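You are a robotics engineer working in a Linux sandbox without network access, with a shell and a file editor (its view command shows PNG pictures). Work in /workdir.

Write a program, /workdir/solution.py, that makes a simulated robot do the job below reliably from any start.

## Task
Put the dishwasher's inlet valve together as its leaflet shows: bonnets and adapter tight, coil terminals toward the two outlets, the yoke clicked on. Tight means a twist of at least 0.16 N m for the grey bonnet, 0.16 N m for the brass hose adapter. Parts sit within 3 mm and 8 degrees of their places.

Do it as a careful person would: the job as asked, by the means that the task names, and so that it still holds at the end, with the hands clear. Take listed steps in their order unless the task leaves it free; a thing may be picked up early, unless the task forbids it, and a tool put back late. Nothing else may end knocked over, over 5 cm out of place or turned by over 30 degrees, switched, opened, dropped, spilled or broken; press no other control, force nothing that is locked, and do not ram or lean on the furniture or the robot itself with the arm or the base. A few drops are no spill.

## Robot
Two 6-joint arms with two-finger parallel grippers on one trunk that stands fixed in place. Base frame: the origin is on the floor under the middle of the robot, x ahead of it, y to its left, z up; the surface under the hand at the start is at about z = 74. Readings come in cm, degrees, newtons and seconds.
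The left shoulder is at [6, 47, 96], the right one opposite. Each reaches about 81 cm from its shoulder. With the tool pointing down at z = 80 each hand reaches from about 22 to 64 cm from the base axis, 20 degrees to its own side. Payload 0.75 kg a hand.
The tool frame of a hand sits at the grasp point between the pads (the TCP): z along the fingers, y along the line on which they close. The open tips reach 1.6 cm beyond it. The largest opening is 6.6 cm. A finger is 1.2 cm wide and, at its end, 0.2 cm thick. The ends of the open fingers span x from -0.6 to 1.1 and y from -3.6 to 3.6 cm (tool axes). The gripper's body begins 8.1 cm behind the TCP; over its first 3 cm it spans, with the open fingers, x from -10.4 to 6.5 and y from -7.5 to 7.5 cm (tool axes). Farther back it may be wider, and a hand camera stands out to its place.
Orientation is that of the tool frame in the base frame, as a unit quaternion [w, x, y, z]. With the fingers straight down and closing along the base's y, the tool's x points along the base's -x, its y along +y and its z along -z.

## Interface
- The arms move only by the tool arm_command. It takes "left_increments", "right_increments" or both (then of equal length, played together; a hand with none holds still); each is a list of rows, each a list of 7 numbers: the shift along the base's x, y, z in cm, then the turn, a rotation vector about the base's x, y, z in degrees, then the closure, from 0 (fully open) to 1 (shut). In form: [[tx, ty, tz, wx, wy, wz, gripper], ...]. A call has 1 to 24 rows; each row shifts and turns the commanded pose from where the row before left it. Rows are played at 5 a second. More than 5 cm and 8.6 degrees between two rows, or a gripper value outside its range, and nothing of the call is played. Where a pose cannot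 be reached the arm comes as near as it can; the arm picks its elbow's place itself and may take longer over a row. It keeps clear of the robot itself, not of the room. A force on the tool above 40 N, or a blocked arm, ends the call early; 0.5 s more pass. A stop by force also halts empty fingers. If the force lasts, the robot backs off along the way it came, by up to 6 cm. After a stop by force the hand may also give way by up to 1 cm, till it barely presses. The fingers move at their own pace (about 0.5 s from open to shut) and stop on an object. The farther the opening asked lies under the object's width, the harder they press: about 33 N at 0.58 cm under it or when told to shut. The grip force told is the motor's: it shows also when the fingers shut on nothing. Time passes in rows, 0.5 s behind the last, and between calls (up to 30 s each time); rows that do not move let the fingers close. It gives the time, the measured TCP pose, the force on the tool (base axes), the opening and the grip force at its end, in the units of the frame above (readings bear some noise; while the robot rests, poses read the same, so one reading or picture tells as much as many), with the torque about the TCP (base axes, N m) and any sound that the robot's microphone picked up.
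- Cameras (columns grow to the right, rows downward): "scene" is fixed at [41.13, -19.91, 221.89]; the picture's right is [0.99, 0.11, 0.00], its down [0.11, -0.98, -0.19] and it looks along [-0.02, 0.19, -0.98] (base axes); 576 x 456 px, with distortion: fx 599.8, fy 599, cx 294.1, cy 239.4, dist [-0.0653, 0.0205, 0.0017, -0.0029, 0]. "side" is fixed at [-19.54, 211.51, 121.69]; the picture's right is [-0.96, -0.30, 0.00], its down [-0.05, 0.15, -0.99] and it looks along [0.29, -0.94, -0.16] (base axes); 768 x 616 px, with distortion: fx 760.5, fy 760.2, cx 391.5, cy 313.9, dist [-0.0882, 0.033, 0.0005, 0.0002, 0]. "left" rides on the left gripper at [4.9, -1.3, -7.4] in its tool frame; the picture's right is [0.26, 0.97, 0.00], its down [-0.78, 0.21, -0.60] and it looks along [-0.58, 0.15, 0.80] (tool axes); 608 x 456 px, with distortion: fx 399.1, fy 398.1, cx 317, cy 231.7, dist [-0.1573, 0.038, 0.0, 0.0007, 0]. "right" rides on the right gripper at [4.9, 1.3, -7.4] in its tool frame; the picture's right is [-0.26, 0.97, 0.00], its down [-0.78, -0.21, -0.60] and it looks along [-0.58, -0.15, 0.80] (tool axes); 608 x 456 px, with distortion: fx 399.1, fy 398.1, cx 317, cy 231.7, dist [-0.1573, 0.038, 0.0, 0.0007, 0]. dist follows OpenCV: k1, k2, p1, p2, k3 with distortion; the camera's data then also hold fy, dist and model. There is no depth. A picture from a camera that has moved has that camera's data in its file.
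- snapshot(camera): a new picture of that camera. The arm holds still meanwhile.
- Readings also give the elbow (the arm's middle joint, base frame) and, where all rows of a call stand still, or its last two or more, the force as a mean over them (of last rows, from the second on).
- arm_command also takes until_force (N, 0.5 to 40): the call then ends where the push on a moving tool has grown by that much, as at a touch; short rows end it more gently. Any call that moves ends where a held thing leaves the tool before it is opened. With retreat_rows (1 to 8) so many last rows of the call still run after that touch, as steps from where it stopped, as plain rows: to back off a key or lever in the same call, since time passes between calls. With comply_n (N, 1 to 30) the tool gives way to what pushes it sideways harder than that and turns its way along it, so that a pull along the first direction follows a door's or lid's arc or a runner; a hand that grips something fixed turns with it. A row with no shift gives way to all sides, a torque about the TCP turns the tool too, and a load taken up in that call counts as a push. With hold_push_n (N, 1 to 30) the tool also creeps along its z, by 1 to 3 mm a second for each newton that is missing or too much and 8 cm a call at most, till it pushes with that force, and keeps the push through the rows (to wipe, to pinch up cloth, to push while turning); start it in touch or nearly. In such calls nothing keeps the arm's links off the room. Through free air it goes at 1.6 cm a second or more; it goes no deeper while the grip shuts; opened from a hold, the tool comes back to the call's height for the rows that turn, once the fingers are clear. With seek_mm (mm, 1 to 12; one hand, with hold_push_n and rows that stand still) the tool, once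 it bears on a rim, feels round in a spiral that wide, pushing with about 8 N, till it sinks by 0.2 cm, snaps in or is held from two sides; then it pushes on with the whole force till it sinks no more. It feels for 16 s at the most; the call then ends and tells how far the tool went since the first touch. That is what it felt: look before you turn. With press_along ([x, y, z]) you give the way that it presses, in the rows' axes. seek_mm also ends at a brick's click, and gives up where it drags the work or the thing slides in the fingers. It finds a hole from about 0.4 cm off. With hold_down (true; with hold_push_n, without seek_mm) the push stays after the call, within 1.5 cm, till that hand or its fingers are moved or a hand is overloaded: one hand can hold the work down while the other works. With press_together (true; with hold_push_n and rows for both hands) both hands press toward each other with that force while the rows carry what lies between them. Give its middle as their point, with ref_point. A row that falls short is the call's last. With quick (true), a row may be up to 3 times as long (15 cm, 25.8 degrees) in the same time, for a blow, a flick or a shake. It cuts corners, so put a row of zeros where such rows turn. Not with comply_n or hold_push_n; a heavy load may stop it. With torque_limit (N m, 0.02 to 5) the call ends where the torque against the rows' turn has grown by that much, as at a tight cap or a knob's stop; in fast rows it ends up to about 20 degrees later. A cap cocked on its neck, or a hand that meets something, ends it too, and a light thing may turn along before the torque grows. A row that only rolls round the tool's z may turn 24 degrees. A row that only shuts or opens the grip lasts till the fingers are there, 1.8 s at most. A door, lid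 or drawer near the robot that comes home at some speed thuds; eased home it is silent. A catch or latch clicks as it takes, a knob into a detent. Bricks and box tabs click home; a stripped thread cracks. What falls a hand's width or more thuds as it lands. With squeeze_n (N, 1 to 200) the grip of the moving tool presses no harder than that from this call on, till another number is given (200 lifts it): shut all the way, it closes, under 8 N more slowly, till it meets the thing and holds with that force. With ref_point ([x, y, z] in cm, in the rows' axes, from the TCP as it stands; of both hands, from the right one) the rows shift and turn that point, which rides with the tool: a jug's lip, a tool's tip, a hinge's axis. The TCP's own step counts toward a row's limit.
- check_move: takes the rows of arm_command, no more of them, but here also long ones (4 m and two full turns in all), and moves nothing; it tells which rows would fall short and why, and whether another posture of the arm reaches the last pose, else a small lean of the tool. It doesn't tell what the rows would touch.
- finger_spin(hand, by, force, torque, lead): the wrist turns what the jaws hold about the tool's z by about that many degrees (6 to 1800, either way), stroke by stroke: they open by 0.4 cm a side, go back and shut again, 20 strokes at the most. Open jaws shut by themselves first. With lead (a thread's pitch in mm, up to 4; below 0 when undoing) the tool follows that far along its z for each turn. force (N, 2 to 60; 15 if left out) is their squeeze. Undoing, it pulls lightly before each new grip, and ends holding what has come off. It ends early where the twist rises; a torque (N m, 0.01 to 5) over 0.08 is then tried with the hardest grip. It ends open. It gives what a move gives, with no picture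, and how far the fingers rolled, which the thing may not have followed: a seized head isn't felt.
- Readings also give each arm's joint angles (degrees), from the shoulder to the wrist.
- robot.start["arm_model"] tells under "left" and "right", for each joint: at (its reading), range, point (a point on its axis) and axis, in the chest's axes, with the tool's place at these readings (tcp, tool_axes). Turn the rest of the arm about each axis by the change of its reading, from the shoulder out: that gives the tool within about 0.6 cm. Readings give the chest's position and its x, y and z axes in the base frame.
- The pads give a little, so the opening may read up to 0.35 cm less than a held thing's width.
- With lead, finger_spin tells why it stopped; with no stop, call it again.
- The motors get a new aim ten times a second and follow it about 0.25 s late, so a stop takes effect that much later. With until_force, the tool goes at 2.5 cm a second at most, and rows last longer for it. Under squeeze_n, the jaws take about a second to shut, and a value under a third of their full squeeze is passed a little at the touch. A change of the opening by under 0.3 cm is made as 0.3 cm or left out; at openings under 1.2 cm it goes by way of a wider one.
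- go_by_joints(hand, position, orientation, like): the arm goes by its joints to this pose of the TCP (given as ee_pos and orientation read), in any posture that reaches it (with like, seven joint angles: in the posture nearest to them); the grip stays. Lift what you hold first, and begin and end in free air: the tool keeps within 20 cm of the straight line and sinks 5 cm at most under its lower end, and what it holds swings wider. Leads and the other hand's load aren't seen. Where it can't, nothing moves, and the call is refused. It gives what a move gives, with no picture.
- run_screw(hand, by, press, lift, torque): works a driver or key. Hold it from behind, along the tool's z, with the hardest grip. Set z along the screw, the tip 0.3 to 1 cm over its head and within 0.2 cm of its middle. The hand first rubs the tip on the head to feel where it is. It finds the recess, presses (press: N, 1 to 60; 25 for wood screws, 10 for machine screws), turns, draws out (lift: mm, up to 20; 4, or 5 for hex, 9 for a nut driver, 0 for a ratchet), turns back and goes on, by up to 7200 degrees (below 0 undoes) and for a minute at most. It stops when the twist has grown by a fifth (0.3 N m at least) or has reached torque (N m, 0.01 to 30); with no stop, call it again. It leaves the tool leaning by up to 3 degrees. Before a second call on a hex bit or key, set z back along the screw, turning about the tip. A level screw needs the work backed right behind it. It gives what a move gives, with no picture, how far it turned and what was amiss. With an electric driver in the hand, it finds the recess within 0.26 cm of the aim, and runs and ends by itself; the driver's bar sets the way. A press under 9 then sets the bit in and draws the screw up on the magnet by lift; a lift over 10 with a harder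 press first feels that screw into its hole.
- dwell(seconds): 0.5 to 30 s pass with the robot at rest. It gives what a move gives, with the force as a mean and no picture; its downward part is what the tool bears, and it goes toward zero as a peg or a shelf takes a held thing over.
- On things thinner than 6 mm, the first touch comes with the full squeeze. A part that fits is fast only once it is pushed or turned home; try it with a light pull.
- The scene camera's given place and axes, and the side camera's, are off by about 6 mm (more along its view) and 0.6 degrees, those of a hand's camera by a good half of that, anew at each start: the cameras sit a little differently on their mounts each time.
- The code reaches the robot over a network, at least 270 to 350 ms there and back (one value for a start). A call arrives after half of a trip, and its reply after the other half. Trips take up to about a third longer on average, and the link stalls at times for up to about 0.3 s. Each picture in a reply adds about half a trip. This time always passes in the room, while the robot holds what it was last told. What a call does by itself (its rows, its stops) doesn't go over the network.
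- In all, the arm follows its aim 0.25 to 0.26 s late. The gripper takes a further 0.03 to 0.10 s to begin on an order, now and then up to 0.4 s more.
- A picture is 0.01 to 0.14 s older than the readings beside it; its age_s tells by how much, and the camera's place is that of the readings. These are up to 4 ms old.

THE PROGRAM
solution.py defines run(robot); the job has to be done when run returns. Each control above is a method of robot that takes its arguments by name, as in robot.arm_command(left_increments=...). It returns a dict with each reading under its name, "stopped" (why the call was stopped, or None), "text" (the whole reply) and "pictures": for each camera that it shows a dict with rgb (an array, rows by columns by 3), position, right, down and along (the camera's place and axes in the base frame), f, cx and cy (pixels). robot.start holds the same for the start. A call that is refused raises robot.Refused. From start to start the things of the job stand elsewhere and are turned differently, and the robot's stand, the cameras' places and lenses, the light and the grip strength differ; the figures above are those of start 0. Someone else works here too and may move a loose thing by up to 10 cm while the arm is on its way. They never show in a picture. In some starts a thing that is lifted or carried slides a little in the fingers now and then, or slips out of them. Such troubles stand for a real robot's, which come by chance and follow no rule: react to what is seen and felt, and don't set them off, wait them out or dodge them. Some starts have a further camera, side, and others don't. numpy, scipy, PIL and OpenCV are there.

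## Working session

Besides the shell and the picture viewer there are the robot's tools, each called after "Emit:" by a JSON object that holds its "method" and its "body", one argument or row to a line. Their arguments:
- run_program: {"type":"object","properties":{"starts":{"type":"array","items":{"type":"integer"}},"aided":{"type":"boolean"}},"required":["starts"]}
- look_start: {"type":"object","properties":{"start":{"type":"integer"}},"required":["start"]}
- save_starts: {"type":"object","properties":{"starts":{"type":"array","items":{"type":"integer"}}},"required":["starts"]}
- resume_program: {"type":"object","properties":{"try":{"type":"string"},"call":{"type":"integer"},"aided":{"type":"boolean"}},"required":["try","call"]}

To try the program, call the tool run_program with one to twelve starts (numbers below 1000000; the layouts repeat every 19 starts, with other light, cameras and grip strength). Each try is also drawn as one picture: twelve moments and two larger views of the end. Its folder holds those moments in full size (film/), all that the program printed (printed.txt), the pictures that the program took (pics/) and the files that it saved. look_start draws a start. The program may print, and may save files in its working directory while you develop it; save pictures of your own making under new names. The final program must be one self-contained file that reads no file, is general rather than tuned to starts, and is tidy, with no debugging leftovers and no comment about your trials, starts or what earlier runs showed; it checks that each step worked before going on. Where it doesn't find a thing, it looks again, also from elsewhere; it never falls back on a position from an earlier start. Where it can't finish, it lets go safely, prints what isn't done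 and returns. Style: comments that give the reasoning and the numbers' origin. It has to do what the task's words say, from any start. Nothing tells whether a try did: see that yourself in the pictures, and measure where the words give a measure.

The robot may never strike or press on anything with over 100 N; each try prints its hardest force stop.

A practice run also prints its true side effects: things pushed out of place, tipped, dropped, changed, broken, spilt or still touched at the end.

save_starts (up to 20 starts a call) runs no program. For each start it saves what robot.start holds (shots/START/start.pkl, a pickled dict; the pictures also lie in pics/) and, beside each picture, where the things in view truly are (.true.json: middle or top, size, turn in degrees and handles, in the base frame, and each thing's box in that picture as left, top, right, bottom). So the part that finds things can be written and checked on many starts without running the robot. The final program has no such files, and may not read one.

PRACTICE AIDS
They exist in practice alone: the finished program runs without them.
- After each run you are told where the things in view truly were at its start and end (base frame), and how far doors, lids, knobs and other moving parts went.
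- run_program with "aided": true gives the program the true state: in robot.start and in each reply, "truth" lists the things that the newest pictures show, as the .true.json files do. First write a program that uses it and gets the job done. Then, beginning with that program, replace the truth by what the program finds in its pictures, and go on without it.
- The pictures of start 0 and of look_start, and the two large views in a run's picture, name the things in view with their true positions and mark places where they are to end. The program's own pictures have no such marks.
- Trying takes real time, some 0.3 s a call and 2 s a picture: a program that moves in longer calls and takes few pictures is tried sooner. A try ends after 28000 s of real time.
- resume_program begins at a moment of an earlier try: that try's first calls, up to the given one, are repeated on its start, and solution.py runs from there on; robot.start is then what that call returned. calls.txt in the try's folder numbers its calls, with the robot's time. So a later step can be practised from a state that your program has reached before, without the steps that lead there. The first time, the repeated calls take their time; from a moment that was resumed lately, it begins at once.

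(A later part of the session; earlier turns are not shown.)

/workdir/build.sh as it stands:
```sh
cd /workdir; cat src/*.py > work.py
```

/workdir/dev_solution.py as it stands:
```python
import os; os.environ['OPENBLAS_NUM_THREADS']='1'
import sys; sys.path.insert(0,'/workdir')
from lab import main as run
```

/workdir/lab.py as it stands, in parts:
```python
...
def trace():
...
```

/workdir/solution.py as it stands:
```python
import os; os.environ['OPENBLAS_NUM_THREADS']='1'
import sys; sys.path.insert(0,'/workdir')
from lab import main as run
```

```bash
cd /workdir; cat src/i_plan.py; sh build.sh; cp dev_solution.py solution.py; python3 -c "import lab; lab.trace(); print('ok')"
```

```text
# ----------------------------------------------------------------------------
# Choosing grasps and places to set things down
# ----------------------------------------------------------------------------
GAP = 1.2  # the open fingers are this much wider than the part
PLUMB_REACH = (31.0, 55.0)  # from a shoulder, with the fingers straight down and the elbow well bent
FOOTPRINT = np.array([(-6.2, -4.8), (6.2, 7.4)])  # of the body with its outlets
VIEW = np.array([-0.58, 0, 0.8])  # of the hand cameras, in the tool's axes
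COMPASS = np.array([turn(angle * Z) for angle in range(0, 360, 15)])
HAND_CORNERS = np.array([(x, y, high[2]) for low, high in HAND_BOXES for x in (low[0], high[0])
                         for y in (low[1], high[1])])


class Grasps:
    """All the ways to take one kind of part, as tool poses in the part's frame (but for its like turns)."""

    def __init__(self, kind):
        rows = []
        for number, (point, axis, width) in enumerate(kind.grips):
            closing = np.eye(4) if axis is None else pose(rotation=swing(Y, axis))
            for depth, pitch, flip in itertools.product((0.6, 0.35, 0.1), range(-180, 180, 15), (0, 180)):
                if flip and len(kind.spins) > 1:
                    continue
                # What is to be screwed is held on the roll axis; the rest in the middle of the fingertips.
                across = 0.05 if kind.screws and pitch == 0 else 0.33
                tool = pose(point) @ closing @ turn(pitch * Y) @ DOWN @ turn(flip * Z) @ shift(-across, 0, depth - TIP)
                if kind.shape.distance(apply(tool, hand_points(width + 0.3))).min() > 0.03:
                    fits = number == 0 and abs(pitch) <= kind.slant
                    rows.append((tool, width, fits, 40 * (0.6 - depth) + 4 * number + 100 * (width > 4.5)))
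        self.tools, self.widths, self.fits, self.costs = map(np.array, zip(*rows))


grasps_of = functools.lru_cache(maxsize=None)(Grasps)


def tip_height(tools, widths):
    """The z of the opened fingers' lowest corner."""
    up = tools[..., 2, :]
    return (up[..., 3] + TIP * up[..., 2] + np.minimum(-0.12 * up[..., 0], 0.86 * up[..., 0])
            - np.abs(up[..., 1]) * ((widths + GAP) / 2 + 0.23))


def pose_cost(arm, tools, widths, rise=6.0):
    """How awkward each of a stack of tool poses is; infinite where the arm or the table rules it out."""
    joints = arm.tool.joints_for(tools)
    room = np.minimum(joint_room(joints), joint_room(arm.tool.joints_for(shift(z=rise) @ tools)))
    up, tips = tools[..., 2, :], tip_height(tools, widths)
    body = up[..., 3] + (up[..., :3] @ HAND_CORNERS.T).min(-1)
    tilt = np.degrees(np.arccos(np.clip(-up[..., 2], -1, 1)))
    # The pads turn a part that they don't meet squarely, so the closing axis should be level.
    # A camera that looks nearly level can't tell how far off things are.
    cost = (tilt + 150 * np.abs(up[..., 1]) + 100 * (0.6 + up[..., :3] @ VIEW).clip(min=0) + 150 / (room.clip(min=0) + 2)
            + 0.04 * np.abs(joints[..., 5]) + 0.1 * np.abs(joints[..., 3]))
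    return np.where((room > 1.5) & (tips > TABLE + 0.1) & (body > TABLE + 0.6) & (tilt < 60), cost, np.inf)


def beside_body(places, points):
    """How far each point is from the body's footprint, for each of a stack of its poses."""
    local = (points[:, :2] - places[..., None, :2, 3]) @ places[..., :2, :2]
    return np.linalg.norm(local - local.clip(*FOOTPRINT), axis=-1)


def revisits(part, places):
    """How often a part has already lain much as in each of a stack of poses, to no avail."""
    axes = [2] if part.kind.round else [0, 2]
    return sum((np.linalg.norm(places[..., :2, 3] - haunt[:2, 3], axis=-1) < 4)
               & (np.sum(places[..., :3, axes] * haunt[:3, axes], -2).min(-1) > 0.75) for haunt in part.haunts)


def first(option):
    return option[0]


class Planner:
    def __init__(self, bench):
        self.bench, self.body = bench, bench.body
        self.reserved = np.zeros((0, 4, 4))  # poses of the body's footprint that are to be kept free
        self.setbacks = 0  # since the last step that was done
        self.random = np.random.default_rng(0)
        # The table is convex, so it is there wherever things stood around.
        self.table = ConvexHull(np.concatenate([apply(thing.pose, thing.kind.points)[:, :2] for thing in bench.present]))

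    def on_table(self, points):
        """How far within the known table each point lies."""
        return -(points[..., :2] @ self.table.equations[:, :2].T + self.table.equations[:, 2]).max(-1)

    def screw_room(self, arm, places):
        """For a pose of the body, or a stack, how far its three threads are within where a hand can screw."""
        axes = (places @ np.transpose([(*at, 0, 1) for at in (INLET, *SEATS)])).swapaxes(-1, -2)[..., :3]
        reach = np.linalg.norm((axes - arm.shoulder)[..., :2], axis=-1)
        # The camera mount swings 11.5 cm wide of the axis, 15.5 cm over the table.
        aloft = self.bench.frontier(axes.reshape(-1, 3) + (11.5, 0, 15.5)).reshape(reach.shape) - 1
        return np.min([reach - PLUMB_REACH[0], PLUMB_REACH[1] - reach, aloft], axis=(0, -1))

    @property
    def worker(self):
        """The arm that does the screwing."""
        return max(self.bench.arms.values(), key=lambda arm: self.screw_room(arm, self.body.pose))

    @property
    def body_is_handy(self):
        return self.screw_room(self.worker, self.body.pose) > 0

    def shuffled(self, costs):
        """What has failed again and again is better tried another way."""
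        return costs + self.random.uniform(0, 15 * max(self.setbacks - 1, 0), costs.shape)

    def hand_fits(self, tool, width, part, margin):
        """Whether the open hand can come straight down to a pose without touching anything but the part."""
        points = apply(tool, hand_points(round(float(width), 1)))
        return self.bench.gap(np.concatenate([points + height * Z for height in (0, 0.8, 1.8, 3)]), [part]) > margin

    def pick_options(self, arm, part):
        """A function that gives, for the index of a grasp, its cheapest turn that is clear: (cost, tool in the part)."""
        grasps = grasps_of(part.kind)
        tools = part.kind.spins[:, None] @ grasps.tools
        costs = self.shuffled(pose_cost(arm, part.pose @ tools, grasps.widths) + grasps.costs)

        @functools.lru_cache(maxsize=None)
        def best(index):
            width = grasps.widths[index] + GAP
            for margin, extra in ((0.8, 0), (0.2, 25)):
                for spin, in cheapest(costs[:, index]):
                    tool = part.pose @ tools[spin, index]
                    raised = apply(inv(part.pose) @ shift(z=1.5) @ tool, hand_points(round(float(width), 1)))
                    if part.shape.distance(raised).min() > 0.2 and self.hand_fits(tool, width, part, margin):
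                        return costs[spin, index] + extra, tools[spin, index]
            return np.inf, None

        return costs.min(0), best

    def fit_option(self, arm, seat, part, grasp, width):
        """The best way to bring a part, held by a grasp, into its seat: (cost, its turn in the body)."""
        if seat.kind.screws and (angle_between(grasp[:3, 2], -Z) > 5 or norm(grasp[:2, 3]) > 0.45):
            return np.inf, None
        tools = self.body.pose @ shift(*seat.at, seat.free) @ part.kind.spins @ grasp
        costs = pose_cost(arm, tools, width, seat.gates[0] - seat.free + STROKE)
        if seat.kind.screws:
            # Screwing starts at the far end of the hand's roll.
            costs += np.where(arm is self.worker, 0.5 * np.abs(arm.tool.joints_for(tools)[:, 5] + 150), np.inf)
        for margin, extra in ((0.6, 0), (0.1, 10)):
            for spin, in cheapest(costs):
                # The fingertips may come to rest on a rim a little early.
                if self.hand_fits(shift(z=0.3) @ tools[spin], width + GAP, part, margin):
                    return costs[spin] + extra, part.kind.spins[spin]
        return np.inf, None

    def elbow_room(self, spots, part):
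        """How far each spot on the table is from all else."""
        points = np.c_[spots, np.full(len(spots), TABLE + 0.25)]
        others = [(thing.shape, thing.pose) for thing in self.bench.present if thing is not part]
        return np.min([self.bench.frontier(points) - 3, *beside_body(self.reserved, points) - 2,
                       *(shape.distance(apply(inv(place), points + height * Z))
                         for shape, place in others for height in (0, 1))], 0)

    def spots(self, part):
        """Free spots on the table, and the cost of working from each."""
        spots = PLAN[::8, ::8, :2].reshape(-1, 2)
        spots = spots[self.on_table(spots) > 1]
        room = self.elbow_room(spots, part) - part.kind.radius
        reach = np.linalg.norm(spots - self.worker.shoulder[:2], axis=1)
        beyond = (reach - PLUMB_REACH[1] + 1).clip(min=0)
        costs = (40 * (beyond > 0) + 15 * beyond + 5 * (PLUMB_REACH[0] + 3 - reach).clip(min=0)
                 + 12 * (5 - room).clip(min=0) + 0.7 * np.linalg.norm(spots - part.middle[:2], axis=1))
        return spots[room > 0.7], costs[room > 0.7]

    def righting_cost(self, part, rests, moves, exactly=False):
        """How awkward it is to take a fallen part, in each of a stack of poses, with a hand that can turn it up.

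        `exactly` also minds the things around, for a single pose.
        """
        side = rests[..., :3, :3] @ part.kind.next_up(moves)
        headings = np.round(np.degrees(np.arctan2(side[..., 1], side[..., 0])) / 15).astype(int) % 24
        slanted = COMPASS[headings] @ turn(45 * Y) @ DOWN @ shift(z=-TIP)
        slanted[..., :3, 3] += (rests @ (*part.kind.middle, 1))[..., :3] + 0.5 * Z
        tools = [slanted, slanted @ turn(180 * Z)]
        return np.min([pose_cost(arm, tool, 2.0) + (np.inf if exactly and not self.hand_fits(tool, 5, part, 0.6) else 0)
                       for arm in self.bench.arms.values() for tool in tools], 0).clip(max=250)

    def place_option(self, arm, part, grasp, width, spots, spot_costs):
        """The most useful way to set down a part held by a grasp: (cost, pose to let go in, pose it comes to rest in)."""
        kind, stances = part.kind, []
        for (rest, moves), spin in itertools.product(kind.rests, kind.spins[::max(len(kind.spins) // 2, 1)]):
            rest = rest @ spin
            for lean in {0} if moves else {0, kind.lean, -kind.lean}:
                stance = kind.standing(turn(lean * (rest @ grasp)[:3, 1]) @ pose(rotation=rest[:3, :3]))
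                # Where the fingertips would touch the table first, the part falls the last few millimetres.
                fall = max(0.1 - tip_height(stance @ grasp, width), 0)
                if (stance @ grasp)[2, 2] < -0.5 and abs((stance @ grasp)[2, 1]) < 0.2 and fall < 0.6:
                    stances.append((shift(z=fall) @ stance, rest, abs(lean) + 100 * fall, moves))
        reach = np.linalg.norm(spots - arm.shoulder[:2], axis=1)
        near = np.flatnonzero(reach < 72)
        near = near[np.argsort(spot_costs[near] + 2 * reach[near].clip(min=55))][:60]
        if not stances or not len(near):
            return np.inf, None, None
        frames = np.array([shift(*spot, TABLE) for spot in spots[near]])[:, None] @ COMPASS
        costs = np.array([pose_cost(arm, shift(z=0.2) @ frames @ stance @ grasp, width, 4.0) + cost + spot_costs[near, None]
                          + 100 * revisits(part, frames @ rest)
                          + (300 * moves + self.righting_cost(part, frames @ rest, moves) if moves else 0)
                          for stance, rest, cost, moves in stances])
        choice = (np.inf, None, None)
        for index, spot, yaw in cheapest(costs, 300):
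            cost, moves = costs[index, spot, yaw], stances[index][3]
            stance, rest = (frames[spot, yaw] @ each for each in stances[index][:2])
            if cost < choice[0] and self.hand_fits(stance @ grasp, width + GAP, part, 0.8):
                if moves:
                    cost += self.righting_cost(part, rest, moves, True) - self.righting_cost(part, rest, moves)
                choice = min(choice, (cost, stance, rest), key=first)
        return choice

    def direct(self, parts, seat):
        """The best grasp from which one of the parts goes straight into the seat: (cost, arm, part, grasp, width)."""
        choice, grasps = (np.inf,), grasps_of(seat.kind)
        for arm, part in itertools.product(self.bench.arms.values(), parts):
            bounds, best = self.pick_options(arm, part)
            for index, in cheapest(np.where(grasps.fits, bounds, np.inf)):
                if bounds[index] < choice[0]:
                    cost = self.fit_option(arm, seat, part, grasps.tools[index], grasps.widths[index])[0]
                    if cost + bounds[index] < choice[0]:
                        choice = min(choice, (cost + best(index)[0], arm, part, best(index)[1], grasps.widths[index]), key=first)
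        return choice

    def relay(self, parts):
        """The best grasp for moving one of the parts to a handier place or onto its foot; returns as `direct`."""
        choice = (np.inf,)
        for part in parts:
            grasps, spots = grasps_of(part.kind), self.spots(part)
            for arm in self.bench.arms.values():
                bounds, best = self.pick_options(arm, part)
                for index, in cheapest(bounds):
                    if bounds[index] < choice[0] and best(index)[0] < choice[0]:
                        cost = self.place_option(arm, part, grasps.tools[index], grasps.widths[index], *spots)[0]
                        choice = min(choice, (cost + best(index)[0], arm, part, best(index)[1], grasps.widths[index]), key=first)
        return choice

    def unblock(self, part):
        """The best grasp for moving something away from a part that no hand can get at; returns as `direct`."""
        self.reserved = pose(part.middle)[None]
        loose = [thing for thing in self.bench.present
                 if thing.parent is None and thing.kind.grips and thing not in (part, self.body)]
        for thing in sorted(loose, key=lambda thing: norm(thing.middle - part.middle)):
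            if norm(thing.middle - part.middle) < 14 and (choice := self.relay([thing]))[0] < np.inf:
                return choice
        return (np.inf,)

    def next_grasp(self, parts, seat):
        """The grasp that best gets one of the parts on its way to a seat; returns as `direct`."""
        if (choice := self.direct(parts, seat))[0] < np.inf:
            return choice
        for part in parts:
            part.haunts.append(part.pose)
        choice = self.relay(parts)
        return choice if choice[0] < np.inf else self.unblock(parts[0])

    def body_move(self, handle):
        """The cheapest way to slide the body to where it can be worked on, gripping it by `handle`.

        Returns the arm, the grasp on the handle, its width, the body's poses on the way, and the parts in the way.
        """
        start, pivot = self.body.pose, pose(apply(self.body.pose, (*INLET, 0)))
        moves = np.array([(x, y, 0, 0, 0, yaw) for x in np.arange(-21, 22, 1.5) for y in np.arange(-21, 22, 1.5)
                          for yaw in range(-90, 91, 15)])
        ends = pivot @ np.array([step(move) for move in moves]) @ inv(pivot) @ start
        room = np.max([self.screw_room(arm, ends) for arm in self.bench.arms.values()], 0)
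        corners = np.array([(x, y, 0, 1) for x in FOOTPRINT[:, 0] for y in FOOTPRINT[:, 1]])
        corners = (ends @ corners.T).swapaxes(1, 2)[..., :3]
        overhang = -self.on_table(corners).min(1)
        fit = (room > 1) & (overhang < 2) & (self.bench.frontier(corners.reshape(-1, 3)).reshape(-1, 4).min(1) > 2)
        moves, room, overhang = moves[fit], room[fit], overhang[fit]
        paths = np.reshape([step(share * move) for move in moves for share in np.linspace(0.15, 1, 6)], (-1, 6, 4, 4))
        paths = pivot @ paths @ inv(pivot) @ start
        costs = (np.linalg.norm(moves[:, :2], axis=1) + 0.1 * np.abs(moves[:, 5])
                 + 8 * (3.5 - room).clip(min=0) + 4 * overhang.clip(min=0))
        blocked = {}
        for thing in self.bench.present:
            if thing.parent is None and thing is not self.body:
                gaps = beside_body(paths, apply(thing.pose, thing.kind.points[::5])).min(2)
                blocked[thing] = (gaps.min(1) < 0.5) | (gaps[:, -1] < 1.5)
                # Only the job's own parts may be moved out of the way.
                costs += np.where(blocked[thing], 30 if thing.kind.grips else np.inf, 3 * (3 - gaps[:, -1]).clip(min=0))
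        grasps, holds = grasps_of(handle.kind), []
        for arm in self.bench.arms.values():
            bounds, best = self.pick_options(arm, handle)
            holds += [(*best(index), arm, grasps.widths[index]) for index, in cheapest(bounds, 25)]
        holds = sorted((hold for hold in holds if hold[1] is not None), key=first)
        for index, in cheapest(self.shuffled(costs)):
            for _, grasp, arm, width in holds:
                tools = paths[index] @ inv(start) @ handle.pose @ grasp
                if np.isfinite(pose_cost(arm, tools, width)).all() and all(
                        self.bench.frontier(apply(tool, HAND_POINTS)).min() > 1 for tool in tools):
                    return arm, grasp, width, paths[index], [thing for thing in blocked if blocked[thing][index]]
        raise NoWay("there is no place to work on the valve body")
ok
```

Emit:
{"method": "run_program", "body": {
  "starts": [14,19,27,25,21,23,24,26,28,29,30,31],
  "aided": true
}}

```text
start 14: the program ran to its end; ended at 3349 s after 1095 calls; force stops 0; side effects: none; picture: runs/043_start14/film.png
truly, at the start (base frame, cm): inlet valve body middle [48.3, 15.4, 76.5], turned -169.0 degrees; red diaphragm middle [49.9, 37.0, 74.8], turned 12.0 degrees; steel plunger middle [37.7, -2.6, 76.0], turned 15.0 degrees; blue coil middle [55.6, 1.4, 75.5], turned -81.0 degrees; red diaphragm middle [44.4, 36.2, 74.8], turned -68.0 degrees; steel plunger middle [32.1, 34.3, 76.0], turned 85.0 degrees; orange coil middle [63.8, 11.3, 75.5], turned 29.0 degrees; green flow restrictor middle [55.0, -15.3, 74.6], turned 133.0 degrees; yellow strainer middle [44.4, 31.4, 75.0], turned 68.0 degrees; grey bonnet middle [45.6, -2.2, 75.7], turned -46.0 degrees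; grey bonnet middle [68.6, 36.4, 75.7], turned 119.0 degrees; black yoke middle [31.8, -14.3, 75.0], turned 95.0 degrees; brass hose adapter middle [59.2, -5.7, 75.9], turned -63.0 degrees; brown starter box right front ear middle [34.7, -26.7, 74.1], turned to -0.0 degrees (shut 90.0, open 0.0); brown starter box inner wall middle [46.1, -21.8, 74.1], turned to 0.0 degrees (shut 90.0, open 0.0); brown starter box wall top middle [46.1, -24.3, 74.1], turned to -0.0 degrees (shut 90.0, open 0.0)
truly, at the end (base frame, cm): inlet valve body middle [44.5, 18.5, 76.5], turned -173.0 degrees; red diaphragm middle [47.4, 20.2, 77.6], turned -20.0 degrees; steel plunger middle [41.4, 19.5, 79.6], turned 168.0 degrees; blue coil middle [47.2, 20.9, 80.1], turned -172.0 degrees; red diaphragm middle [41.4, 19.4, 77.6], turned -91.0 degrees; steel plunger middle [47.3, 20.2, 79.6], turned 53.0 degrees; orange coil middle [41.3, 20.3, 80.1], turned -173.0 degrees; green flow restrictor middle [45.0, 14.5, 77.2], turned -33.0 degrees; yellow strainer middle [45.0, 14.5, 78.9], turned 36.0 degrees; grey bonnet middle [41.4, 19.4, 79.6], turned 155.0 degrees; grey bonnet middle [47.3, 20.2, 79.6], turned -164.0 degrees; black yoke middle [44.3, 19.8, 82.6], turned 7.0 degrees; brass hose adapter middle [45.0, 14.5, 79.9], turned 136.0 degrees; brown starter box right back ear middle [34.7, -45.7, 74.1], turned to 0.0 degrees (shut 90.0, open 0.0); brown starter box right lid wing middle [35.7, -54.9, 74.1], turned to 0.0 degrees (shut 90.0, open 0.0); brown starter box right side middle [34.7, -36.3, 74.1], turned to 0.0 degrees (shut 90.0, open 0.0)
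truly, parts that move: brown starter box right front ear turns from 90 (shut) to 0 (open) degrees: -0 at the start, -0 to -0 on the way, -0 at the end; brown starter box inner wall turns from 90 (shut) to 0 (open) degrees: 0 at the start, 0 to 0 on the way, 0 at the end; brown starter box wall top turns from 90 (shut) to 0 (open) degrees: -0 at the start, -0 to -0 on the way, -0 at the end; brown starter box right back ear turns from 90 (shut) to 0 (open) degrees: 0 at the start, 0 to 0 on the way, 0 at the end; brown starter box right lid wing turns from 90 (shut) to 0 (open) degrees: 0 at the start, 0 to 0 on the way, 0 at the end; brown starter box right side turns from 90 (shut) to 0 (open) degrees: 0 at the start, 0 to 0 on the way, 0 at the end; brown starter box front wall turns from 90 (shut) to 0 (open) degrees: -0 at the start, -0 to -0 on the way, -0 at the end; brown starter box back wall turns from 90 (shut) to 0 (open) degrees: -0 at the start, -0 to -0 on the way, -0 at the end
[762] Setback: the bonnet didn't enter its seat.
[852] Setback: the bonnet didn't enter its seat.
[1095] The valve is put together.
calls 1095 pics 268 t 3349.2 cpu 76 MB 269

start 19: the program ran to its end; ended at 2359 s after 770 calls; force stops 0; side effects: none; picture: runs/043_start19/film.png
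truly, at the start (base frame, cm): inlet valve body middle [40.5, 12.3, 76.5], turned -89.0 degrees; red diaphragm middle [31.3, 17.3, 74.8], turned 175.0 degrees; steel plunger middle [28.4, 31.7, 76.0], turned 86.0 degrees; blue coil middle [35.7, -5.3, 75.5], turned -98.0 degrees; red diaphragm middle [24.3, 15.8, 74.8], turned 96.0 degrees; steel plunger middle [29.3, -5.3, 76.0], turned 122.0 degrees; orange coil middle [44.0, 23.2, 75.5], turned -178.0 degrees; green flow restrictor middle [50.4, 14.1, 74.6], turned -44.0 degrees; yellow strainer middle [53.4, 3.7, 75.0], turned 19.0 degrees; grey bonnet middle [55.0, 20.3, 75.7], turned -84.0 degrees; grey bonnet middle [50.5, 29.5, 75.7], turned 150.0 degrees; black yoke middle [44.6, -14.8, 75.0], turned -29.0 degrees; brass hose adapter middle [28.1, 4.6, 75.9], turned 35.0 degrees; plunger block middle [37.5, 28.8, 74.8], turned -95.0 degrees; brown starter box inner wall middle [36.1, -26.8, 74.1], turned to 0.0 degrees (shut 90.0, open 0.0); brown starter box wall top middle [36.1, -29.3, 74.1], turned to -0.0 degrees (shut 90.0, open 0.0)
truly, at the end (base frame, cm): inlet valve body middle [41.5, 12.7, 76.5], turned -93.0 degrees; red diaphragm middle [40.4, 15.7, 77.6], turned 166.0 degrees; steel plunger middle [40.4, 15.7, 79.6], turned 55.0 degrees; blue coil middle [39.7, 15.8, 80.1], turned -92.0 degrees; red diaphragm middle [40.0, 9.8, 77.6], turned -136.0 degrees; steel plunger middle [40.0, 9.8, 79.6], turned 139.0 degrees; orange coil middle [39.3, 9.8, 80.1], turned -93.0 degrees; green flow restrictor middle [45.6, 12.5, 77.2], turned -59.0 degrees; yellow strainer middle [45.6, 12.5, 78.9], turned 3.0 degrees; grey bonnet middle [40.0, 9.7, 79.6], turned -108.0 degrees; grey bonnet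 middle [40.3, 15.7, 79.6], turned -160.0 degrees; black yoke middle [40.2, 12.7, 82.6], turned 87.0 degrees; brass hose adapter middle [45.6, 12.5, 79.9], turned -148.0 degrees; brown starter box back wall middle [36.1, -50.7, 74.1], turned to -0.0 degrees (shut 90.0, open 0.0); brown starter box right back ear middle [24.7, -50.7, 74.1], turned to 0.0 degrees (shut 90.0, open 0.0); brown starter box middle [36.1, -41.3, 74.1], turned -180.0 degrees
truly, parts that move: brown starter box inner wall turns from 90 (shut) to 0 (open) degrees: 0 at the start, 0 to 0 on the way, 0 at the end; brown starter box wall top turns from 90 (shut) to 0 (open) degrees: -0 at the start, -0 to -0 on the way, -0 at the end; brown starter box back wall turns from 90 (shut) to 0 (open) degrees: -0 at the start, -0 to -0 on the way, -0 at the end; brown starter box right back ear turns from 90 (shut) to 0 (open) degrees: 0 at the start, 0 to 0 on the way, 0 at the end; brown starter box front wall turns from 90 (shut) to 0 (open) degrees: -0 at the start, -0 to -0 on the way, -0 at the end; brown starter box right front ear turns from 90 (shut) to 0 (open) degrees: -0 at the start, -0 to -0 on the way, -0 at the end; brown starter box right side turns from 90 (shut) to 0 (open) degrees: 0 at the start, 0 to 0 on the way, 0 at the end; brown starter box left front ear turns from 90 (shut) to 0 (open) degrees: -0 at the start, -0 to -0 on the way, -0 at the end
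[770] The valve is put together.
calls 770 pics 181 t 2358.9 cpu 66 MB 238

start 27: the program ran to its end; ended at 2644 s after 874 calls; force stops 0; side effects: none; picture: runs/043_start27/film.png
truly, at the start (base frame, cm): inlet valve body middle [51.2, 8.8, 76.5], turned 4.0 degrees; red diaphragm middle [60.6, 31.8, 74.8], turned 97.0 degrees; steel plunger middle [33.8, 27.2, 76.0], turned -24.0 degrees; blue coil middle [35.7, -16.5, 75.5], turned -55.0 degrees; red diaphragm middle [48.8, 19.7, 74.8], turned -27.0 degrees; steel plunger middle [28.1, 14.6, 76.0], turned 43.0 degrees; orange coil middle [53.4, -10.5, 75.5], turned 126.0 degrees; green flow restrictor middle [38.6, 17.2, 74.6], turned -140.0 degrees; yellow strainer middle [38.7, -10.7, 75.0], turned 111.0 degrees; grey bonnet middle [58.6, 25.0, 75.7], turned 97.0 degrees; grey bonnet middle [50.8, 27.1, 75.7], turned -161.0 degrees; black yoke middle [54.6, -18.8, 75.0], turned -30.0 degrees; brass hose adapter middle [38.6, -5.5, 75.9], turned 14.0 degrees; brown starter box inner wall middle [41.1, -26.8, 74.1], turned to 0.0 degrees (shut 90.0, open 0.0); plunger block middle [44.3, 27.1, 74.8], turned -93.0 degrees; brown starter box wall top middle [41.1, -29.3, 74.1], turned to -0.0 degrees (shut 90.0, open 0.0)
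truly, at the end (base frame, cm): inlet valve body middle [36.5, 6.5, 76.5], turned 0.0 degrees; steel plunger middle [39.6, 5.2, 79.6], turned -57.0 degrees; blue coil middle [33.5, 4.4, 80.1], turned -1.0 degrees; red diaphragm middle [33.5, 5.2, 77.6], turned -58.0 degrees; orange coil middle [39.6, 4.4, 80.1], turned 0.0 degrees; green flow restrictor middle [36.6, 10.6, 77.2], turned -155.0 degrees; yellow strainer middle [36.5, 10.6, 78.9], turned 46.0 degrees; grey bonnet middle [39.5, 5.1, 79.6], turned 99.0 degrees; grey bonnet middle [33.5, 5.2, 79.6], turned 93.0 degrees; black yoke middle [36.5, 5.2, 82.6], turned -1.0 degrees; brass hose adapter middle [36.6, 10.6, 79.9], turned 172.0 degrees; brown starter box right back ear middle [29.7, -50.7, 74.1], turned to 0.0 degrees (shut 90.0, open 0.0); brown starter box right lid wing middle [30.7, -59.9, 74.1], turned to 0.0 degrees (shut 90.0, open 0.0); brown starter box back wall middle [41.1, -50.7, 74.1], turned to -0.0 degrees (shut 90.0, open 0.0); brown starter box right side middle [29.7, -41.3, 74.1], turned to 0.0 degrees (shut 90.0, open 0.0); brown starter box lid middle [41.1, -59.6, 74.1], turned to -0.0 degrees (shut 90.0, open 0.0)
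truly, parts that move: brown starter box inner wall turns from 90 (shut) to 0 (open) degrees: 0 at the start, 0 to 0 on the way, 0 at the end; brown starter box wall top turns from 90 (shut) to 0 (open) degrees: -0 at the start, -0 to -0 on the way, -0 at the end; brown starter box right front ear turns from 90 (shut) to 0 (open) degrees: -0 at the start, -0 to -0 on the way, -0 at the end; brown starter box right back ear turns from 90 (shut) to 0 (open) degrees: 0 at the start, 0 to 0 on the way, 0 at the end; brown starter box right side turns from 90 (shut) to 0 (open) degrees: 0 at the start, 0 to 0 on the way, 0 at the end; brown starter box back wall turns from 90 (shut) to 0 (open) degrees: -0 at the start, -0 to -0 on the way, -0 at the end; brown starter box front wall turns from 90 (shut) to 0 (open) degrees: -0 at the start, -0 to -0 on the way, -0 at the end; brown starter box left front ear turns from 90 (shut) to 0 (open) degrees: -0 at the start, -0 to -0 on the way, -0 at the end
[874] The valve is put together.
calls 874 pics 201 t 2643.8 cpu 63 MB 252

start 25: the program ran to its end; ended at 2786 s after 947 calls; force stops 0; side effects: none; picture: runs/043_start25/film.png
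truly, at the start (base frame, cm): inlet valve body middle [54.7, 2.6, 76.5], turned 2.0 degrees; red diaphragm middle [59.0, 17.7, 74.8], turned 56.0 degrees; steel plunger middle [55.0, 37.6, 76.0], turned 25.0 degrees; blue coil middle [30.5, -12.8, 75.5], turned 110.0 degrees; red diaphragm middle [57.6, 32.4, 74.8], turned 16.0 degrees; steel plunger middle [43.8, 12.8, 76.0], turned -105.0 degrees; orange coil middle [40.3, 1.1, 75.5], turned 15.0 degrees; green flow restrictor middle [39.2, 21.3, 74.6], turned 78.0 degrees; yellow strainer middle [34.8, 20.8, 75.0], turned 87.0 degrees; grey bonnet middle [32.3, 6.0, 75.7], turned 5.0 degrees; grey bonnet middle [43.9, 33.3, 75.7], turned -97.0 degrees; black yoke middle [58.5, -12.6, 75.0], turned 140.0 degrees; brass hose adapter middle [52.6, 15.8, 75.9], turned 3.0 degrees; plunger block middle [35.9, 28.7, 74.8], turned -109.0 degrees; brown starter box right front ear middle [29.7, -26.7, 74.1], turned to -0.0 degrees (shut 90.0, open 0.0); brown starter box inner wall middle [41.1, -21.8, 74.1], turned to 0.0 degrees (shut 90.0, open 0.0)
truly, at the end (base frame, cm): inlet valve body middle [35.1, -8.6, 76.5], turned -5.0 degrees; red diaphragm middle [37.9, -10.2, 77.6], turned 10.0 degrees; steel plunger middle [37.9, -10.2, 79.6], turned -74.0 degrees; blue coil middle [31.8, -10.3, 80.1], turned -6.0 degrees; red diaphragm middle [32.0, -9.7, 77.6], turned -33.0 degrees; steel plunger middle [31.9, -9.6, 79.6], turned -125.0 degrees; orange coil middle [37.9, -11.0, 80.1], turned -6.0 degrees; green flow restrictor middle [35.4, -4.5, 77.2], turned -155.0 degrees; yellow strainer middle [35.4, -4.6, 78.9], turned -91.0 degrees; grey bonnet middle [32.0, -9.6, 79.6], turned -164.0 degrees; grey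 bonnet middle [38.0, -10.2, 79.6], turned -85.0 degrees; black yoke middle [35.0, -9.9, 82.6], turned -5.0 degrees; brass hose adapter middle [35.5, -4.5, 79.9], turned 78.0 degrees; brown starter box right lid wing middle [30.7, -54.9, 74.1], turned to 0.0 degrees (shut 90.0, open 0.0); brown starter box right back ear middle [29.7, -45.7, 74.1], turned to 0.0 degrees (shut 90.0, open 0.0); brown starter box lid middle [41.1, -54.7, 74.1], turned to -0.0 degrees (shut 90.0, open 0.0)
truly, parts that move: brown starter box right front ear turns from 90 (shut) to 0 (open) degrees: -0 at the start, -0 to -0 on the way, -0 at the end; brown starter box inner wall turns from 90 (shut) to 0 (open) degrees: 0 at the start, 0 to 0 on the way, 0 at the end; brown starter box right back ear turns from 90 (shut) to 0 (open) degrees: 0 at the start, 0 to 0 on the way, 0 at the end; brown starter box right lid wing turns from 90 (shut) to 0 (open) degrees: 0 at the start, 0 to 0 on the way, 0 at the end; brown starter box back wall turns from 90 (shut) to 0 (open) degrees: -0 at the start, -0 to -0 on the way, -0 at the end; brown starter box wall top turns from 90 (shut) to 0 (open) degrees: -0 at the start, -0 to -0 on the way, -0 at the end; brown starter box front wall turns from 90 (shut) to 0 (open) degrees: -0 at the start, -0 to -0 on the way, -0 at the end; brown starter box right side turns from 90 (shut) to 0 (open) degrees: 0 at the start, 0 to 0 on the way, 0 at the end
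[535] Setback: the bonnet slipped out of the fingers.
[947] The valve is put together.
calls 947 pics 227 t 2785.9 cpu 86 MB 246

start 21: the program ran to its end; ended at 2403 s after 828 calls; force stops 0; side effects: none; picture: runs/043_start21/film.png
truly, at the start (base frame, cm): inlet valve body middle [50.3, 14.9, 76.5], turned 78.0 degrees; red diaphragm middle [38.7, 20.5, 74.8], turned -162.0 degrees; steel plunger middle [61.0, 28.5, 76.0], turned -94.0 degrees; blue coil middle [34.4, 13.6, 75.5], turned -118.0 degrees; red diaphragm middle [36.6, 37.5, 74.8], turned 154.0 degrees; steel plunger middle [49.6, 37.3, 76.0], turned 98.0 degrees; orange coil middle [55.7, -0.2, 75.5], turned -82.0 degrees; green flow restrictor middle [62.2, 3.9, 74.6], turned -119.0 degrees; yellow strainer middle [29.5, -13.1, 75.0], turned -140.0 degrees; grey bonnet middle [27.9, 37.9, 75.7], turned 166.0 degrees; grey bonnet middle [49.2, 31.1, 75.7], turned 98.0 degrees; black yoke middle [48.7, -0.2, 75.0], turned 105.0 degrees; brass hose adapter middle [28.0, -5.0, 75.9], turned 102.0 degrees; plunger block middle [43.6, 39.8, 74.8], turned -84.0 degrees; brown starter box right front ear middle [29.7, -21.7, 74.1], turned to -0.0 degrees (shut 90.0, open 0.0); brown starter box inner wall middle [41.1, -16.8, 74.1], turned to 0.0 degrees (shut 90.0, open 0.0)
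truly, at the end (base frame, cm): inlet valve body middle [47.7, 17.6, 76.5], turned 61.0 degrees; red diaphragm middle [47.4, 14.3, 77.6], turned -171.0 degrees; steel plunger middle [50.4, 19.6, 79.6], turned -62.0 degrees; blue coil middle [48.1, 14.0, 80.1], turned 61.0 degrees; red diaphragm middle [50.4, 19.6, 77.6], turned 128.0 degrees; steel plunger middle [47.4, 14.4, 79.6], turned 37.0 degrees; orange coil middle [51.1, 19.2, 80.1], turned 60.0 degrees; green flow restrictor middle [44.2, 19.6, 77.2], turned -20.0 degrees; yellow strainer middle [44.2, 19.6, 78.9], turned 86.0 degrees; grey bonnet middle [50.4, 19.5, 79.6], turned 147.0 degrees; grey bonnet middle [47.5, 14.3, 79.6], turned 59.0 degrees; black yoke middle [48.9, 16.9, 82.6], turned -119.0 degrees; brass hose adapter middle [44.2, 19.6, 79.9], turned -93.0 degrees; brown starter box right lid wing middle [30.7, -49.9, 74.1], turned to 0.0 degrees (shut 90.0, open 0.0); brown starter box lid middle [41.1, -49.7, 74.1], turned to -0.0 degrees (shut 90.0, open 0.0); brown starter box right back ear middle [29.7, -40.7, 74.1], turned to 0.0 degrees (shut 90.0, open 0.0)
truly, parts that move: brown starter box right front ear turns from 90 (shut) to 0 (open) degrees: -0 at the start, -0 to -0 on the way, -0 at the end; brown starter box inner wall turns from 90 (shut) to 0 (open) degrees: 0 at the start, 0 to 0 on the way, 0 at the end; brown starter box right lid wing turns from 90 (shut) to 0 (open) degrees: 0 at the start, 0 to 0 on the way, 0 at the end; brown starter box lid turns from 90 (shut) to 0 (open) degrees: -0 at the start, -0 to -0 on the way, -0 at the end; brown starter box right back ear turns from 90 (shut) to 0 (open) degrees: 0 at the start, 0 to 0 on the way, 0 at the end;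 brown starter box wall top turns from 90 (shut) to 0 (open) degrees: -0 at the start, -0 to -0 on the way, -0 at the end; brown starter box front wall turns from 90 (shut) to 0 (open) degrees: -0 at the start, -0 to -0 on the way, -0 at the end; brown starter box right side turns from 90 (shut) to 0 (open) degrees: 0 at the start, 0 to 0 on the way, 0 at the end
[828] The valve is put together.
calls 828 pics 199 t 2403.1 cpu 68 MB 290

start 23: the program ran to its end; ended at 2854 s after 963 calls; force stops 1, the hardest at 40 N; side effects: none; picture: runs/043_start23/film.png
truly, at the start (base frame, cm): inlet valve body middle [52.7, 10.1, 76.5], turned -95.0 degrees; red diaphragm middle [51.7, 20.8, 74.8], turned 11.0 degrees; steel plunger middle [33.8, 28.2, 76.0], turned 27.0 degrees; blue coil middle [56.5, -15.6, 75.5], turned -25.0 degrees; red diaphragm middle [56.6, 28.9, 74.8], turned -91.0 degrees; steel plunger middle [39.8, 11.8, 76.0], turned 93.0 degrees; orange coil middle [39.3, 4.5, 75.5], turned -175.0 degrees; green flow restrictor middle [56.0, 21.3, 74.6], turned -123.0 degrees; yellow strainer middle [38.8, 20.8, 75.0], turned -61.0 degrees; grey bonnet middle [29.0, 3.2, 75.7], turned -85.0 degrees; grey bonnet middle [50.6, 30.0, 75.7], turned -17.0 degrees; black yoke middle [39.9, -12.7, 75.0], turned -143.0 degrees; brass hose adapter middle [48.9, -0.7, 75.9], turned 119.0 degrees; brown starter box inner wall middle [41.1, -26.8, 74.1], turned to 0.0 degrees (shut 90.0, open 0.0); brown starter box wall top middle [41.1, -29.3, 74.1], turned to -0.0 degrees (shut 90.0, open 0.0); brown starter box right front ear middle [29.7, -31.6, 74.1], turned to -0.0 degrees (shut 90.0, open 0.0)
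truly, at the end (base frame, cm): inlet valve body middle [40.3, 11.7, 76.5], turned -85.0 degrees; red diaphragm middle [38.6, 14.5, 77.6], turned -15.0 degrees; blue coil middle [37.9, 14.4, 80.1], turned -84.0 degrees; red diaphragm middle [39.1, 8.5, 77.6], turned -128.0 degrees; steel plunger middle [39.1, 8.5, 79.6], turned 75.0 degrees; orange coil middle [38.4, 8.5, 80.1], turned -84.0 degrees; yellow strainer middle [44.3, 12.0, 78.9], turned -95.0 degrees; grey bonnet middle [38.7, 14.5, 79.6], turned 65.0 degrees; grey bonnet middle [39.2, 8.5, 79.6], turned -132.0 degrees; black yoke middle [38.9, 11.5, 82.6], turned -85.0 degrees; brass hose adapter middle [44.3, 12.0, 79.9], turned 67.0 degrees; brown starter box right back ear middle [29.7, -50.7, 74.1], turned to 0.0 degrees (shut 90.0, open 0.0); brown starter box right side middle [29.7, -41.3, 74.1], turned to 0.0 degrees (shut 90.0, open 0.0); brown starter box back wall middle [41.1, -50.7, 74.1], turned to -0.0 degrees (shut 90.0, open 0.0); brown starter box right lid wing middle [30.7, -59.9, 74.1], turned to 0.0 degrees (shut 90.0, open 0.0); brown starter box middle [41.1, -41.3, 74.1], turned -180.0 degrees
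truly, parts that move: brown starter box inner wall turns from 90 (shut) to 0 (open) degrees: 0 at the start, 0 to 0 on the way, 0 at the end; brown starter box wall top turns from 90 (shut) to 0 (open) degrees: -0 at the start, -0 to -0 on the way, -0 at the end; brown starter box right front ear turns from 90 (shut) to 0 (open) degrees: -0 at the start, -0 to -0 on the way, -0 at the end; brown starter box right back ear turns from 90 (shut) to 0 (open) degrees: 0 at the start, 0 to 0 on the way, 0 at the end; brown starter box back wall turns from 90 (shut) to 0 (open) degrees: -0 at the start, -0 to -0 on the way, -0 at the end; brown starter box right lid wing turns from 90 (shut) to 0 (open) degrees: 0 at the start, 0 to 0 on the way, 0 at the end; brown starter box front wall turns from 90 (shut) to 0 (open) degrees: -0 at the start, -0 to -0 on the way, -0 at the end; brown starter box right side turns from 90 (shut) to 0 (open) degrees: 0 at the start, 0 to 0 on the way, 0 at the end
[467] Setback: the diaphragm doesn't sit well.
[963] The valve is put together.
calls 963 pics 234 t 2853.8 cpu 82 MB 266

start 24: the program ran to its end; ended at 2298 s after 772 calls; force stops 0; side effects: none; picture: runs/043_start24/film.png
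truly, at the start (base frame, cm): inlet valve body middle [40.2, 9.0, 76.5], turned -90.0 degrees; red diaphragm middle [51.8, -2.3, 74.8], turned -133.0 degrees; steel plunger middle [40.7, 18.1, 76.0], turned 82.0 degrees; blue coil middle [44.6, -14.2, 75.5], turned -74.0 degrees; red diaphragm middle [25.6, 10.4, 74.8], turned 74.0 degrees; steel plunger middle [30.4, -1.8, 76.0], turned 32.0 degrees; orange coil middle [50.4, 19.6, 75.5], turned 75.0 degrees; green flow restrictor middle [34.8, 20.5, 74.6], turned 121.0 degrees; yellow strainer middle [33.9, -10.5, 75.0], turned 36.0 degrees; grey bonnet middle [38.8, -2.8, 75.7], turned 0.0 degrees; grey bonnet middle [27.0, 16.4, 75.7], turned -60.0 degrees; black yoke middle [31.1, -16.7, 75.0], turned 167.0 degrees; brass hose adapter middle [27.7, 2.5, 75.9], turned -101.0 degrees; brown starter box inner wall middle [36.1, -26.8, 74.1], turned to 0.0 degrees (shut 90.0, open 0.0); brown starter box wall top middle [36.1, -29.3, 74.1], turned to -0.0 degrees (shut 90.0, open 0.0); plunger block middle [43.1, 27.3, 74.8], turned -104.0 degrees
truly, at the end (base frame, cm): inlet valve body middle [40.3, 8.2, 76.5], turned -92.0 degrees; red diaphragm middle [38.9, 5.2, 77.6], turned -122.0 degrees; steel plunger middle [39.1, 11.1, 79.6], turned 69.0 degrees; blue coil middle [38.3, 11.3, 80.1], turned -92.0 degrees; red diaphragm middle [39.1, 11.2, 77.6], turned -175.0 degrees; steel plunger middle [38.9, 5.2, 79.6], turned 45.0 degrees; orange coil middle [38.1, 5.2, 80.1], turned -92.0 degrees; green flow restrictor middle [44.4, 8.0, 77.2], turned 113.0 degrees; yellow strainer middle [44.3, 8.0, 78.9], turned 52.0 degrees; grey bonnet middle [38.8, 5.2, 79.6], turned 100.0 degrees; grey bonnet middle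 [39.1, 11.2, 79.6], turned 30.0 degrees; black yoke middle [38.9, 8.2, 82.6], turned 88.0 degrees; brass hose adapter middle [44.3, 8.0, 79.9], turned 66.0 degrees; brown starter box back wall middle [36.1, -50.7, 74.1], turned to -0.0 degrees (shut 90.0, open 0.0); brown starter box right back ear middle [24.7, -50.7, 74.1], turned to 0.0 degrees (shut 90.0, open 0.0); brown starter box middle [36.1, -41.3, 74.1], turned -180.0 degrees
truly, parts that move: brown starter box inner wall turns from 90 (shut) to 0 (open) degrees: 0 at the start, 0 to 0 on the way, 0 at the end; brown starter box wall top turns from 90 (shut) to 0 (open) degrees: -0 at the start, -0 to -0 on the way, -0 at the end; brown starter box right front ear turns from 90 (shut) to 0 (open) degrees: -0 at the start, -0 to -0 on the way, -0 at the end; brown starter box back wall turns from 90 (shut) to 0 (open) degrees: -0 at the start, -0 to -0 on the way, -0 at the end; brown starter box right back ear turns from 90 (shut) to 0 (open) degrees: 0 at the start, 0 to 0 on the way, 0 at the end; brown starter box front wall turns from 90 (shut) to 0 (open) degrees: -0 at the start, -0 to -0 on the way, -0 at the end; brown starter box left front ear turns from 90 (shut) to 0 (open) degrees: -0 at the start, -0 to -0 on the way, -0 at the end; brown starter box left side turns from 90 (shut) to 0 (open) degrees: 0 at the start, 0 to 0 on the way, 0 at the end
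[772] The valve is put together.
calls 772 pics 183 t 2297.6 cpu 72 MB 239

start 26: the program ran to its end; ended at 2556 s after 833 calls; force stops 0; side effects: none; picture: runs/043_start26/film.png
truly, at the start (base frame, cm): inlet valve body middle [46.9, 18.8, 76.5], turned -92.0 degrees; red diaphragm middle [43.4, -12.9, 74.8], turned 170.0 degrees; steel plunger middle [31.0, 9.5, 76.0], turned -69.0 degrees; blue coil middle [32.9, 3.5, 75.5], turned -91.0 degrees; red diaphragm middle [28.0, 26.9, 74.8], turned 22.0 degrees; steel plunger middle [32.8, 19.9, 76.0], turned 16.0 degrees; orange coil middle [31.7, -10.6, 75.5], turned 153.0 degrees; green flow restrictor middle [46.6, 9.4, 74.6], turned 71.0 degrees; yellow strainer middle [42.7, 5.2, 75.0], turned 175.0 degrees; grey bonnet middle [62.8, 16.0, 75.7], turned -93.0 degrees; grey bonnet middle [43.4, 32.9, 75.7], turned -82.0 degrees; black yoke middle [58.4, 6.1, 75.0], turned -85.0 degrees; brass hose adapter middle [60.4, -3.6, 75.9], turned 60.0 degrees; plunger block middle [35.2, 28.4, 74.8], turned -127.0 degrees; brown starter box inner wall middle [41.1, -21.8, 74.1], turned to 0.0 degrees (shut 90.0, open 0.0); brown starter box wall top middle [41.1, -24.3, 74.1], turned to -0.0 degrees (shut 90.0, open 0.0)
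truly, at the end (base frame, cm): inlet valve body middle [48.0, 18.8, 76.5], turned -97.0 degrees; red diaphragm middle [46.3, 15.9, 77.6], turned -80.0 degrees; steel plunger middle [47.1, 21.9, 79.6], turned -55.0 degrees; blue coil middle [46.2, 21.9, 80.1], turned -96.0 degrees; red diaphragm middle [47.0, 21.8, 77.6], turned 20.0 degrees; steel plunger middle [46.2, 15.9, 79.6], turned 27.0 degrees; orange coil middle [45.6, 16.0, 80.1], turned -93.0 degrees; green flow restrictor middle [52.0, 18.3, 77.2], turned 71.0 degrees; yellow strainer middle [52.0, 18.3, 78.9], turned -178.0 degrees; grey bonnet middle [46.3, 15.9, 79.6], turned 51.0 degrees; grey bonnet middle [47.0, 21.9, 79.6], turned 21.0 degrees; black yoke middle [46.6, 18.9, 82.6], turned -97.0 degrees; brass hose adapter middle [52.0, 18.3, 79.9], turned -134.0 degrees; brown starter box right back ear middle [29.7, -45.7, 74.1], turned to 0.0 degrees (shut 90.0, open 0.0); brown starter box right lid wing middle [30.7, -54.9, 74.1], turned to 0.0 degrees (shut 90.0, open 0.0); brown starter box back wall middle [41.1, -45.7, 74.1], turned to -0.0 degrees (shut 90.0, open 0.0)
truly, parts that move: brown starter box inner wall turns from 90 (shut) to 0 (open) degrees: 0 at the start, 0 to 0 on the way, 0 at the end; brown starter box wall top turns from 90 (shut) to 0 (open) degrees: -0 at the start, -0 to -0 on the way, -0 at the end; brown starter box right front ear turns from 90 (shut) to 0 (open) degrees: -0 at the start, -0 to -0 on the way, -0 at the end; brown starter box right back ear turns from 90 (shut) to 0 (open) degrees: 0 at the start, 0 to 0 on the way, 0 at the end; brown starter box right lid wing turns from 90 (shut) to 0 (open) degrees: 0 at the start, 0 to 0 on the way, 0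 at the end; brown starter box back wall turns from 90 (shut) to 0 (open) degrees: -0 at the start, -0 to -0 on the way, -0 at the end; brown starter box front wall turns from 90 (shut) to 0 (open) degrees: -0 at the start, -0 to -0 on the way, -0 at the end; brown starter box right side turns from 90 (shut) to 0 (open) degrees: 0 at the start, 0 to 0 on the way, 0 at the end
[833] The valve is put together.
calls 833 pics 195 t 2555.5 cpu 79 MB 238

start 28: the program ran to its end; ended at 2898 s after 992 calls; force stops 0; side effects: none; picture: runs/043_start28/film.png
truly, at the start (base frame, cm): inlet valve body middle [53.0, 15.6, 76.5], turned 82.0 degrees; red diaphragm middle [48.3, 26.1, 74.8], turned 155.0 degrees; steel plunger middle [41.4, 11.7, 76.0], turned -144.0 degrees; blue coil middle [62.8, -10.3, 75.5], turned 82.0 degrees; red diaphragm middle [50.0, 31.9, 74.8], turned 65.0 degrees; steel plunger middle [34.3, 9.0, 76.0], turned -124.0 degrees; orange coil middle [47.6, -6.9, 75.5], turned -108.0 degrees; green flow restrictor middle [38.5, -7.2, 74.6], turned 121.0 degrees; yellow strainer middle [43.0, 26.1, 75.0], turned -35.0 degrees; grey bonnet middle [60.2, 28.0, 75.7], turned -141.0 degrees; grey bonnet middle [61.8, 39.0, 75.7], turned 117.0 degrees; black yoke middle [53.7, 1.9, 75.0], turned 162.0 degrees; brass hose adapter middle [42.2, -14.0, 75.9], turned 31.0 degrees; plunger block middle [36.1, 29.2, 74.8], turned -128.0 degrees; brown starter box right front ear middle [34.7, -26.7, 74.1], turned to -0.0 degrees (shut 90.0, open 0.0); brown starter box inner wall middle [46.1, -21.8, 74.1], turned to 0.0 degrees (shut 90.0, open 0.0)
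truly, at the end (base frame, cm): inlet valve body middle [49.8, 22.0, 76.5], turned 77.0 degrees; red diaphragm middle [51.9, 24.7, 77.6], turned 156.0 degrees; steel plunger middle [51.9, 24.7, 79.6], turned -121.0 degrees; blue coil middle [51.2, 18.6, 80.1], turned 77.0 degrees; red diaphragm middle [50.6, 18.8, 77.6], turned 48.0 degrees; steel plunger middle [50.6, 18.8, 79.6], turned -87.0 degrees; orange coil middle [52.5, 24.4, 80.1], turned 76.0 degrees; green flow restrictor middle [45.9, 22.9, 77.2], turned 135.0 degrees; yellow strainer middle [45.9, 22.9, 78.9], turned -73.0 degrees; grey bonnet middle [51.8, 24.6, 79.6], turned -67.0 degrees; grey bonnet middle [50.5, 18.8, 79.6], turned -108.0 degrees; black yoke middle [51.2, 21.7, 82.6], turned 77.0 degrees; brass hose adapter middle [45.9, 22.9, 79.9], turned -118.0 degrees; brown starter box right back ear middle [34.7, -45.7, 74.1], turned to 0.0 degrees (shut 90.0, open 0.0); brown starter box right lid wing middle [35.7, -54.9, 74.1], turned to 0.0 degrees (shut 90.0, open 0.0); brown starter box right side middle [34.7, -36.3, 74.1], turned to 0.0 degrees (shut 90.0, open 0.0)
truly, parts that move: brown starter box right front ear turns from 90 (shut) to 0 (open) degrees: -0 at the start, -0 to -0 on the way, -0 at the end; brown starter box inner wall turns from 90 (shut) to 0 (open) degrees: 0 at the start, 0 to 0 on the way, 0 at the end; brown starter box right back ear turns from 90 (shut) to 0 (open) degrees: 0 at the start, 0 to 0 on the way, 0 at the end; brown starter box right lid wing turns from 90 (shut) to 0 (open) degrees: 0 at the start, 0 to 0 on the way, 0 at the end; brown starter box right side turns from 90 (shut) to 0 (open) degrees: 0 at the start, 0 to 0 on the way, 0 at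 the end; brown starter box wall top turns from 90 (shut) to 0 (open) degrees: -0 at the start, -0 to -0 on the way, -0 at the end; brown starter box left front ear turns from 90 (shut) to 0 (open) degrees: -0 at the start, -0 to -0 on the way, -0 at the end; brown starter box front wall turns from 90 (shut) to 0 (open) degrees: -0 at the start, -0 to -0 on the way, -0 at the end
[992] The valve is put together.
calls 992 pics 241 t 2897.9 cpu 75 MB 243

start 29: the program ran to its end; ended at 2533 s after 853 calls; force stops 0; side effects: none; picture: runs/043_start29/film.png
truly, at the start (base frame, cm): inlet valve body middle [43.7, 18.4, 76.5], turned -93.0 degrees; red diaphragm middle [51.7, 1.9, 74.8], turned 60.0 degrees; steel plunger middle [55.6, 6.1, 76.0], turned 74.0 degrees; blue coil middle [31.9, -13.9, 75.5], turned -100.0 degrees; red diaphragm middle [32.0, 20.3, 74.8], turned 101.0 degrees; steel plunger middle [27.9, 26.9, 76.0], turned -25.0 degrees; orange coil middle [32.1, -1.7, 75.5], turned -63.0 degrees; green flow restrictor middle [33.8, 13.6, 74.6], turned -18.0 degrees; yellow strainer middle [38.3, 0.4, 75.0], turned -166.0 degrees; grey bonnet middle [55.1, 17.6, 75.7], turned 123.0 degrees; grey bonnet middle [56.3, 32.6, 75.7], turned 80.0 degrees; black yoke middle [53.4, -13.4, 75.0], turned -163.0 degrees; brass hose adapter middle [45.8, 3.2, 75.9], turned -98.0 degrees; plunger block middle [46.9, 33.8, 74.8], turned -118.0 degrees; brown starter box right front ear middle [29.7, -26.7, 74.1], turned to -0.0 degrees (shut 90.0, open 0.0); brown starter box inner wall middle [41.1, -21.8, 74.1], turned to 0.0 degrees (shut 90.0, open 0.0)
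truly, at the end (base frame, cm): inlet valve body middle [44.8, 18.5, 76.5], turned -97.0 degrees; red diaphragm middle [43.2, 15.7, 77.6], turned 64.0 degrees; steel plunger middle [43.2, 15.7, 79.6], turned 72.0 degrees; blue coil middle [43.2, 21.8, 80.1], turned -96.0 degrees; red diaphragm middle [43.9, 21.7, 77.6], turned 105.0 degrees; steel plunger middle [43.9, 21.6, 79.6], turned -31.0 degrees; orange coil middle [42.4, 15.8, 80.1], turned -96.0 degrees; green flow restrictor middle [48.9, 18.1, 77.2], turned -8.0 degrees; yellow strainer middle [48.9, 18.1, 78.9], turned -141.0 degrees; grey bonnet middle [43.2, 15.7, 79.6], turned -130.0 degrees; grey bonnet middle [43.8, 21.7, 79.6], turned -87.0 degrees; black yoke middle [43.5, 18.7, 82.6], turned -97.0 degrees; brass hose adapter middle [48.9, 18.1, 79.9], turned 77.0 degrees; brown starter box right lid wing middle [30.7, -54.9, 74.1], turned to 0.0 degrees (shut 90.0, open 0.0); brown starter box right back ear middle [29.7, -45.7, 74.1], turned to 0.0 degrees (shut 90.0, open 0.0); brown starter box lid middle [41.1, -54.7, 74.1], turned to -0.0 degrees (shut 90.0, open 0.0)
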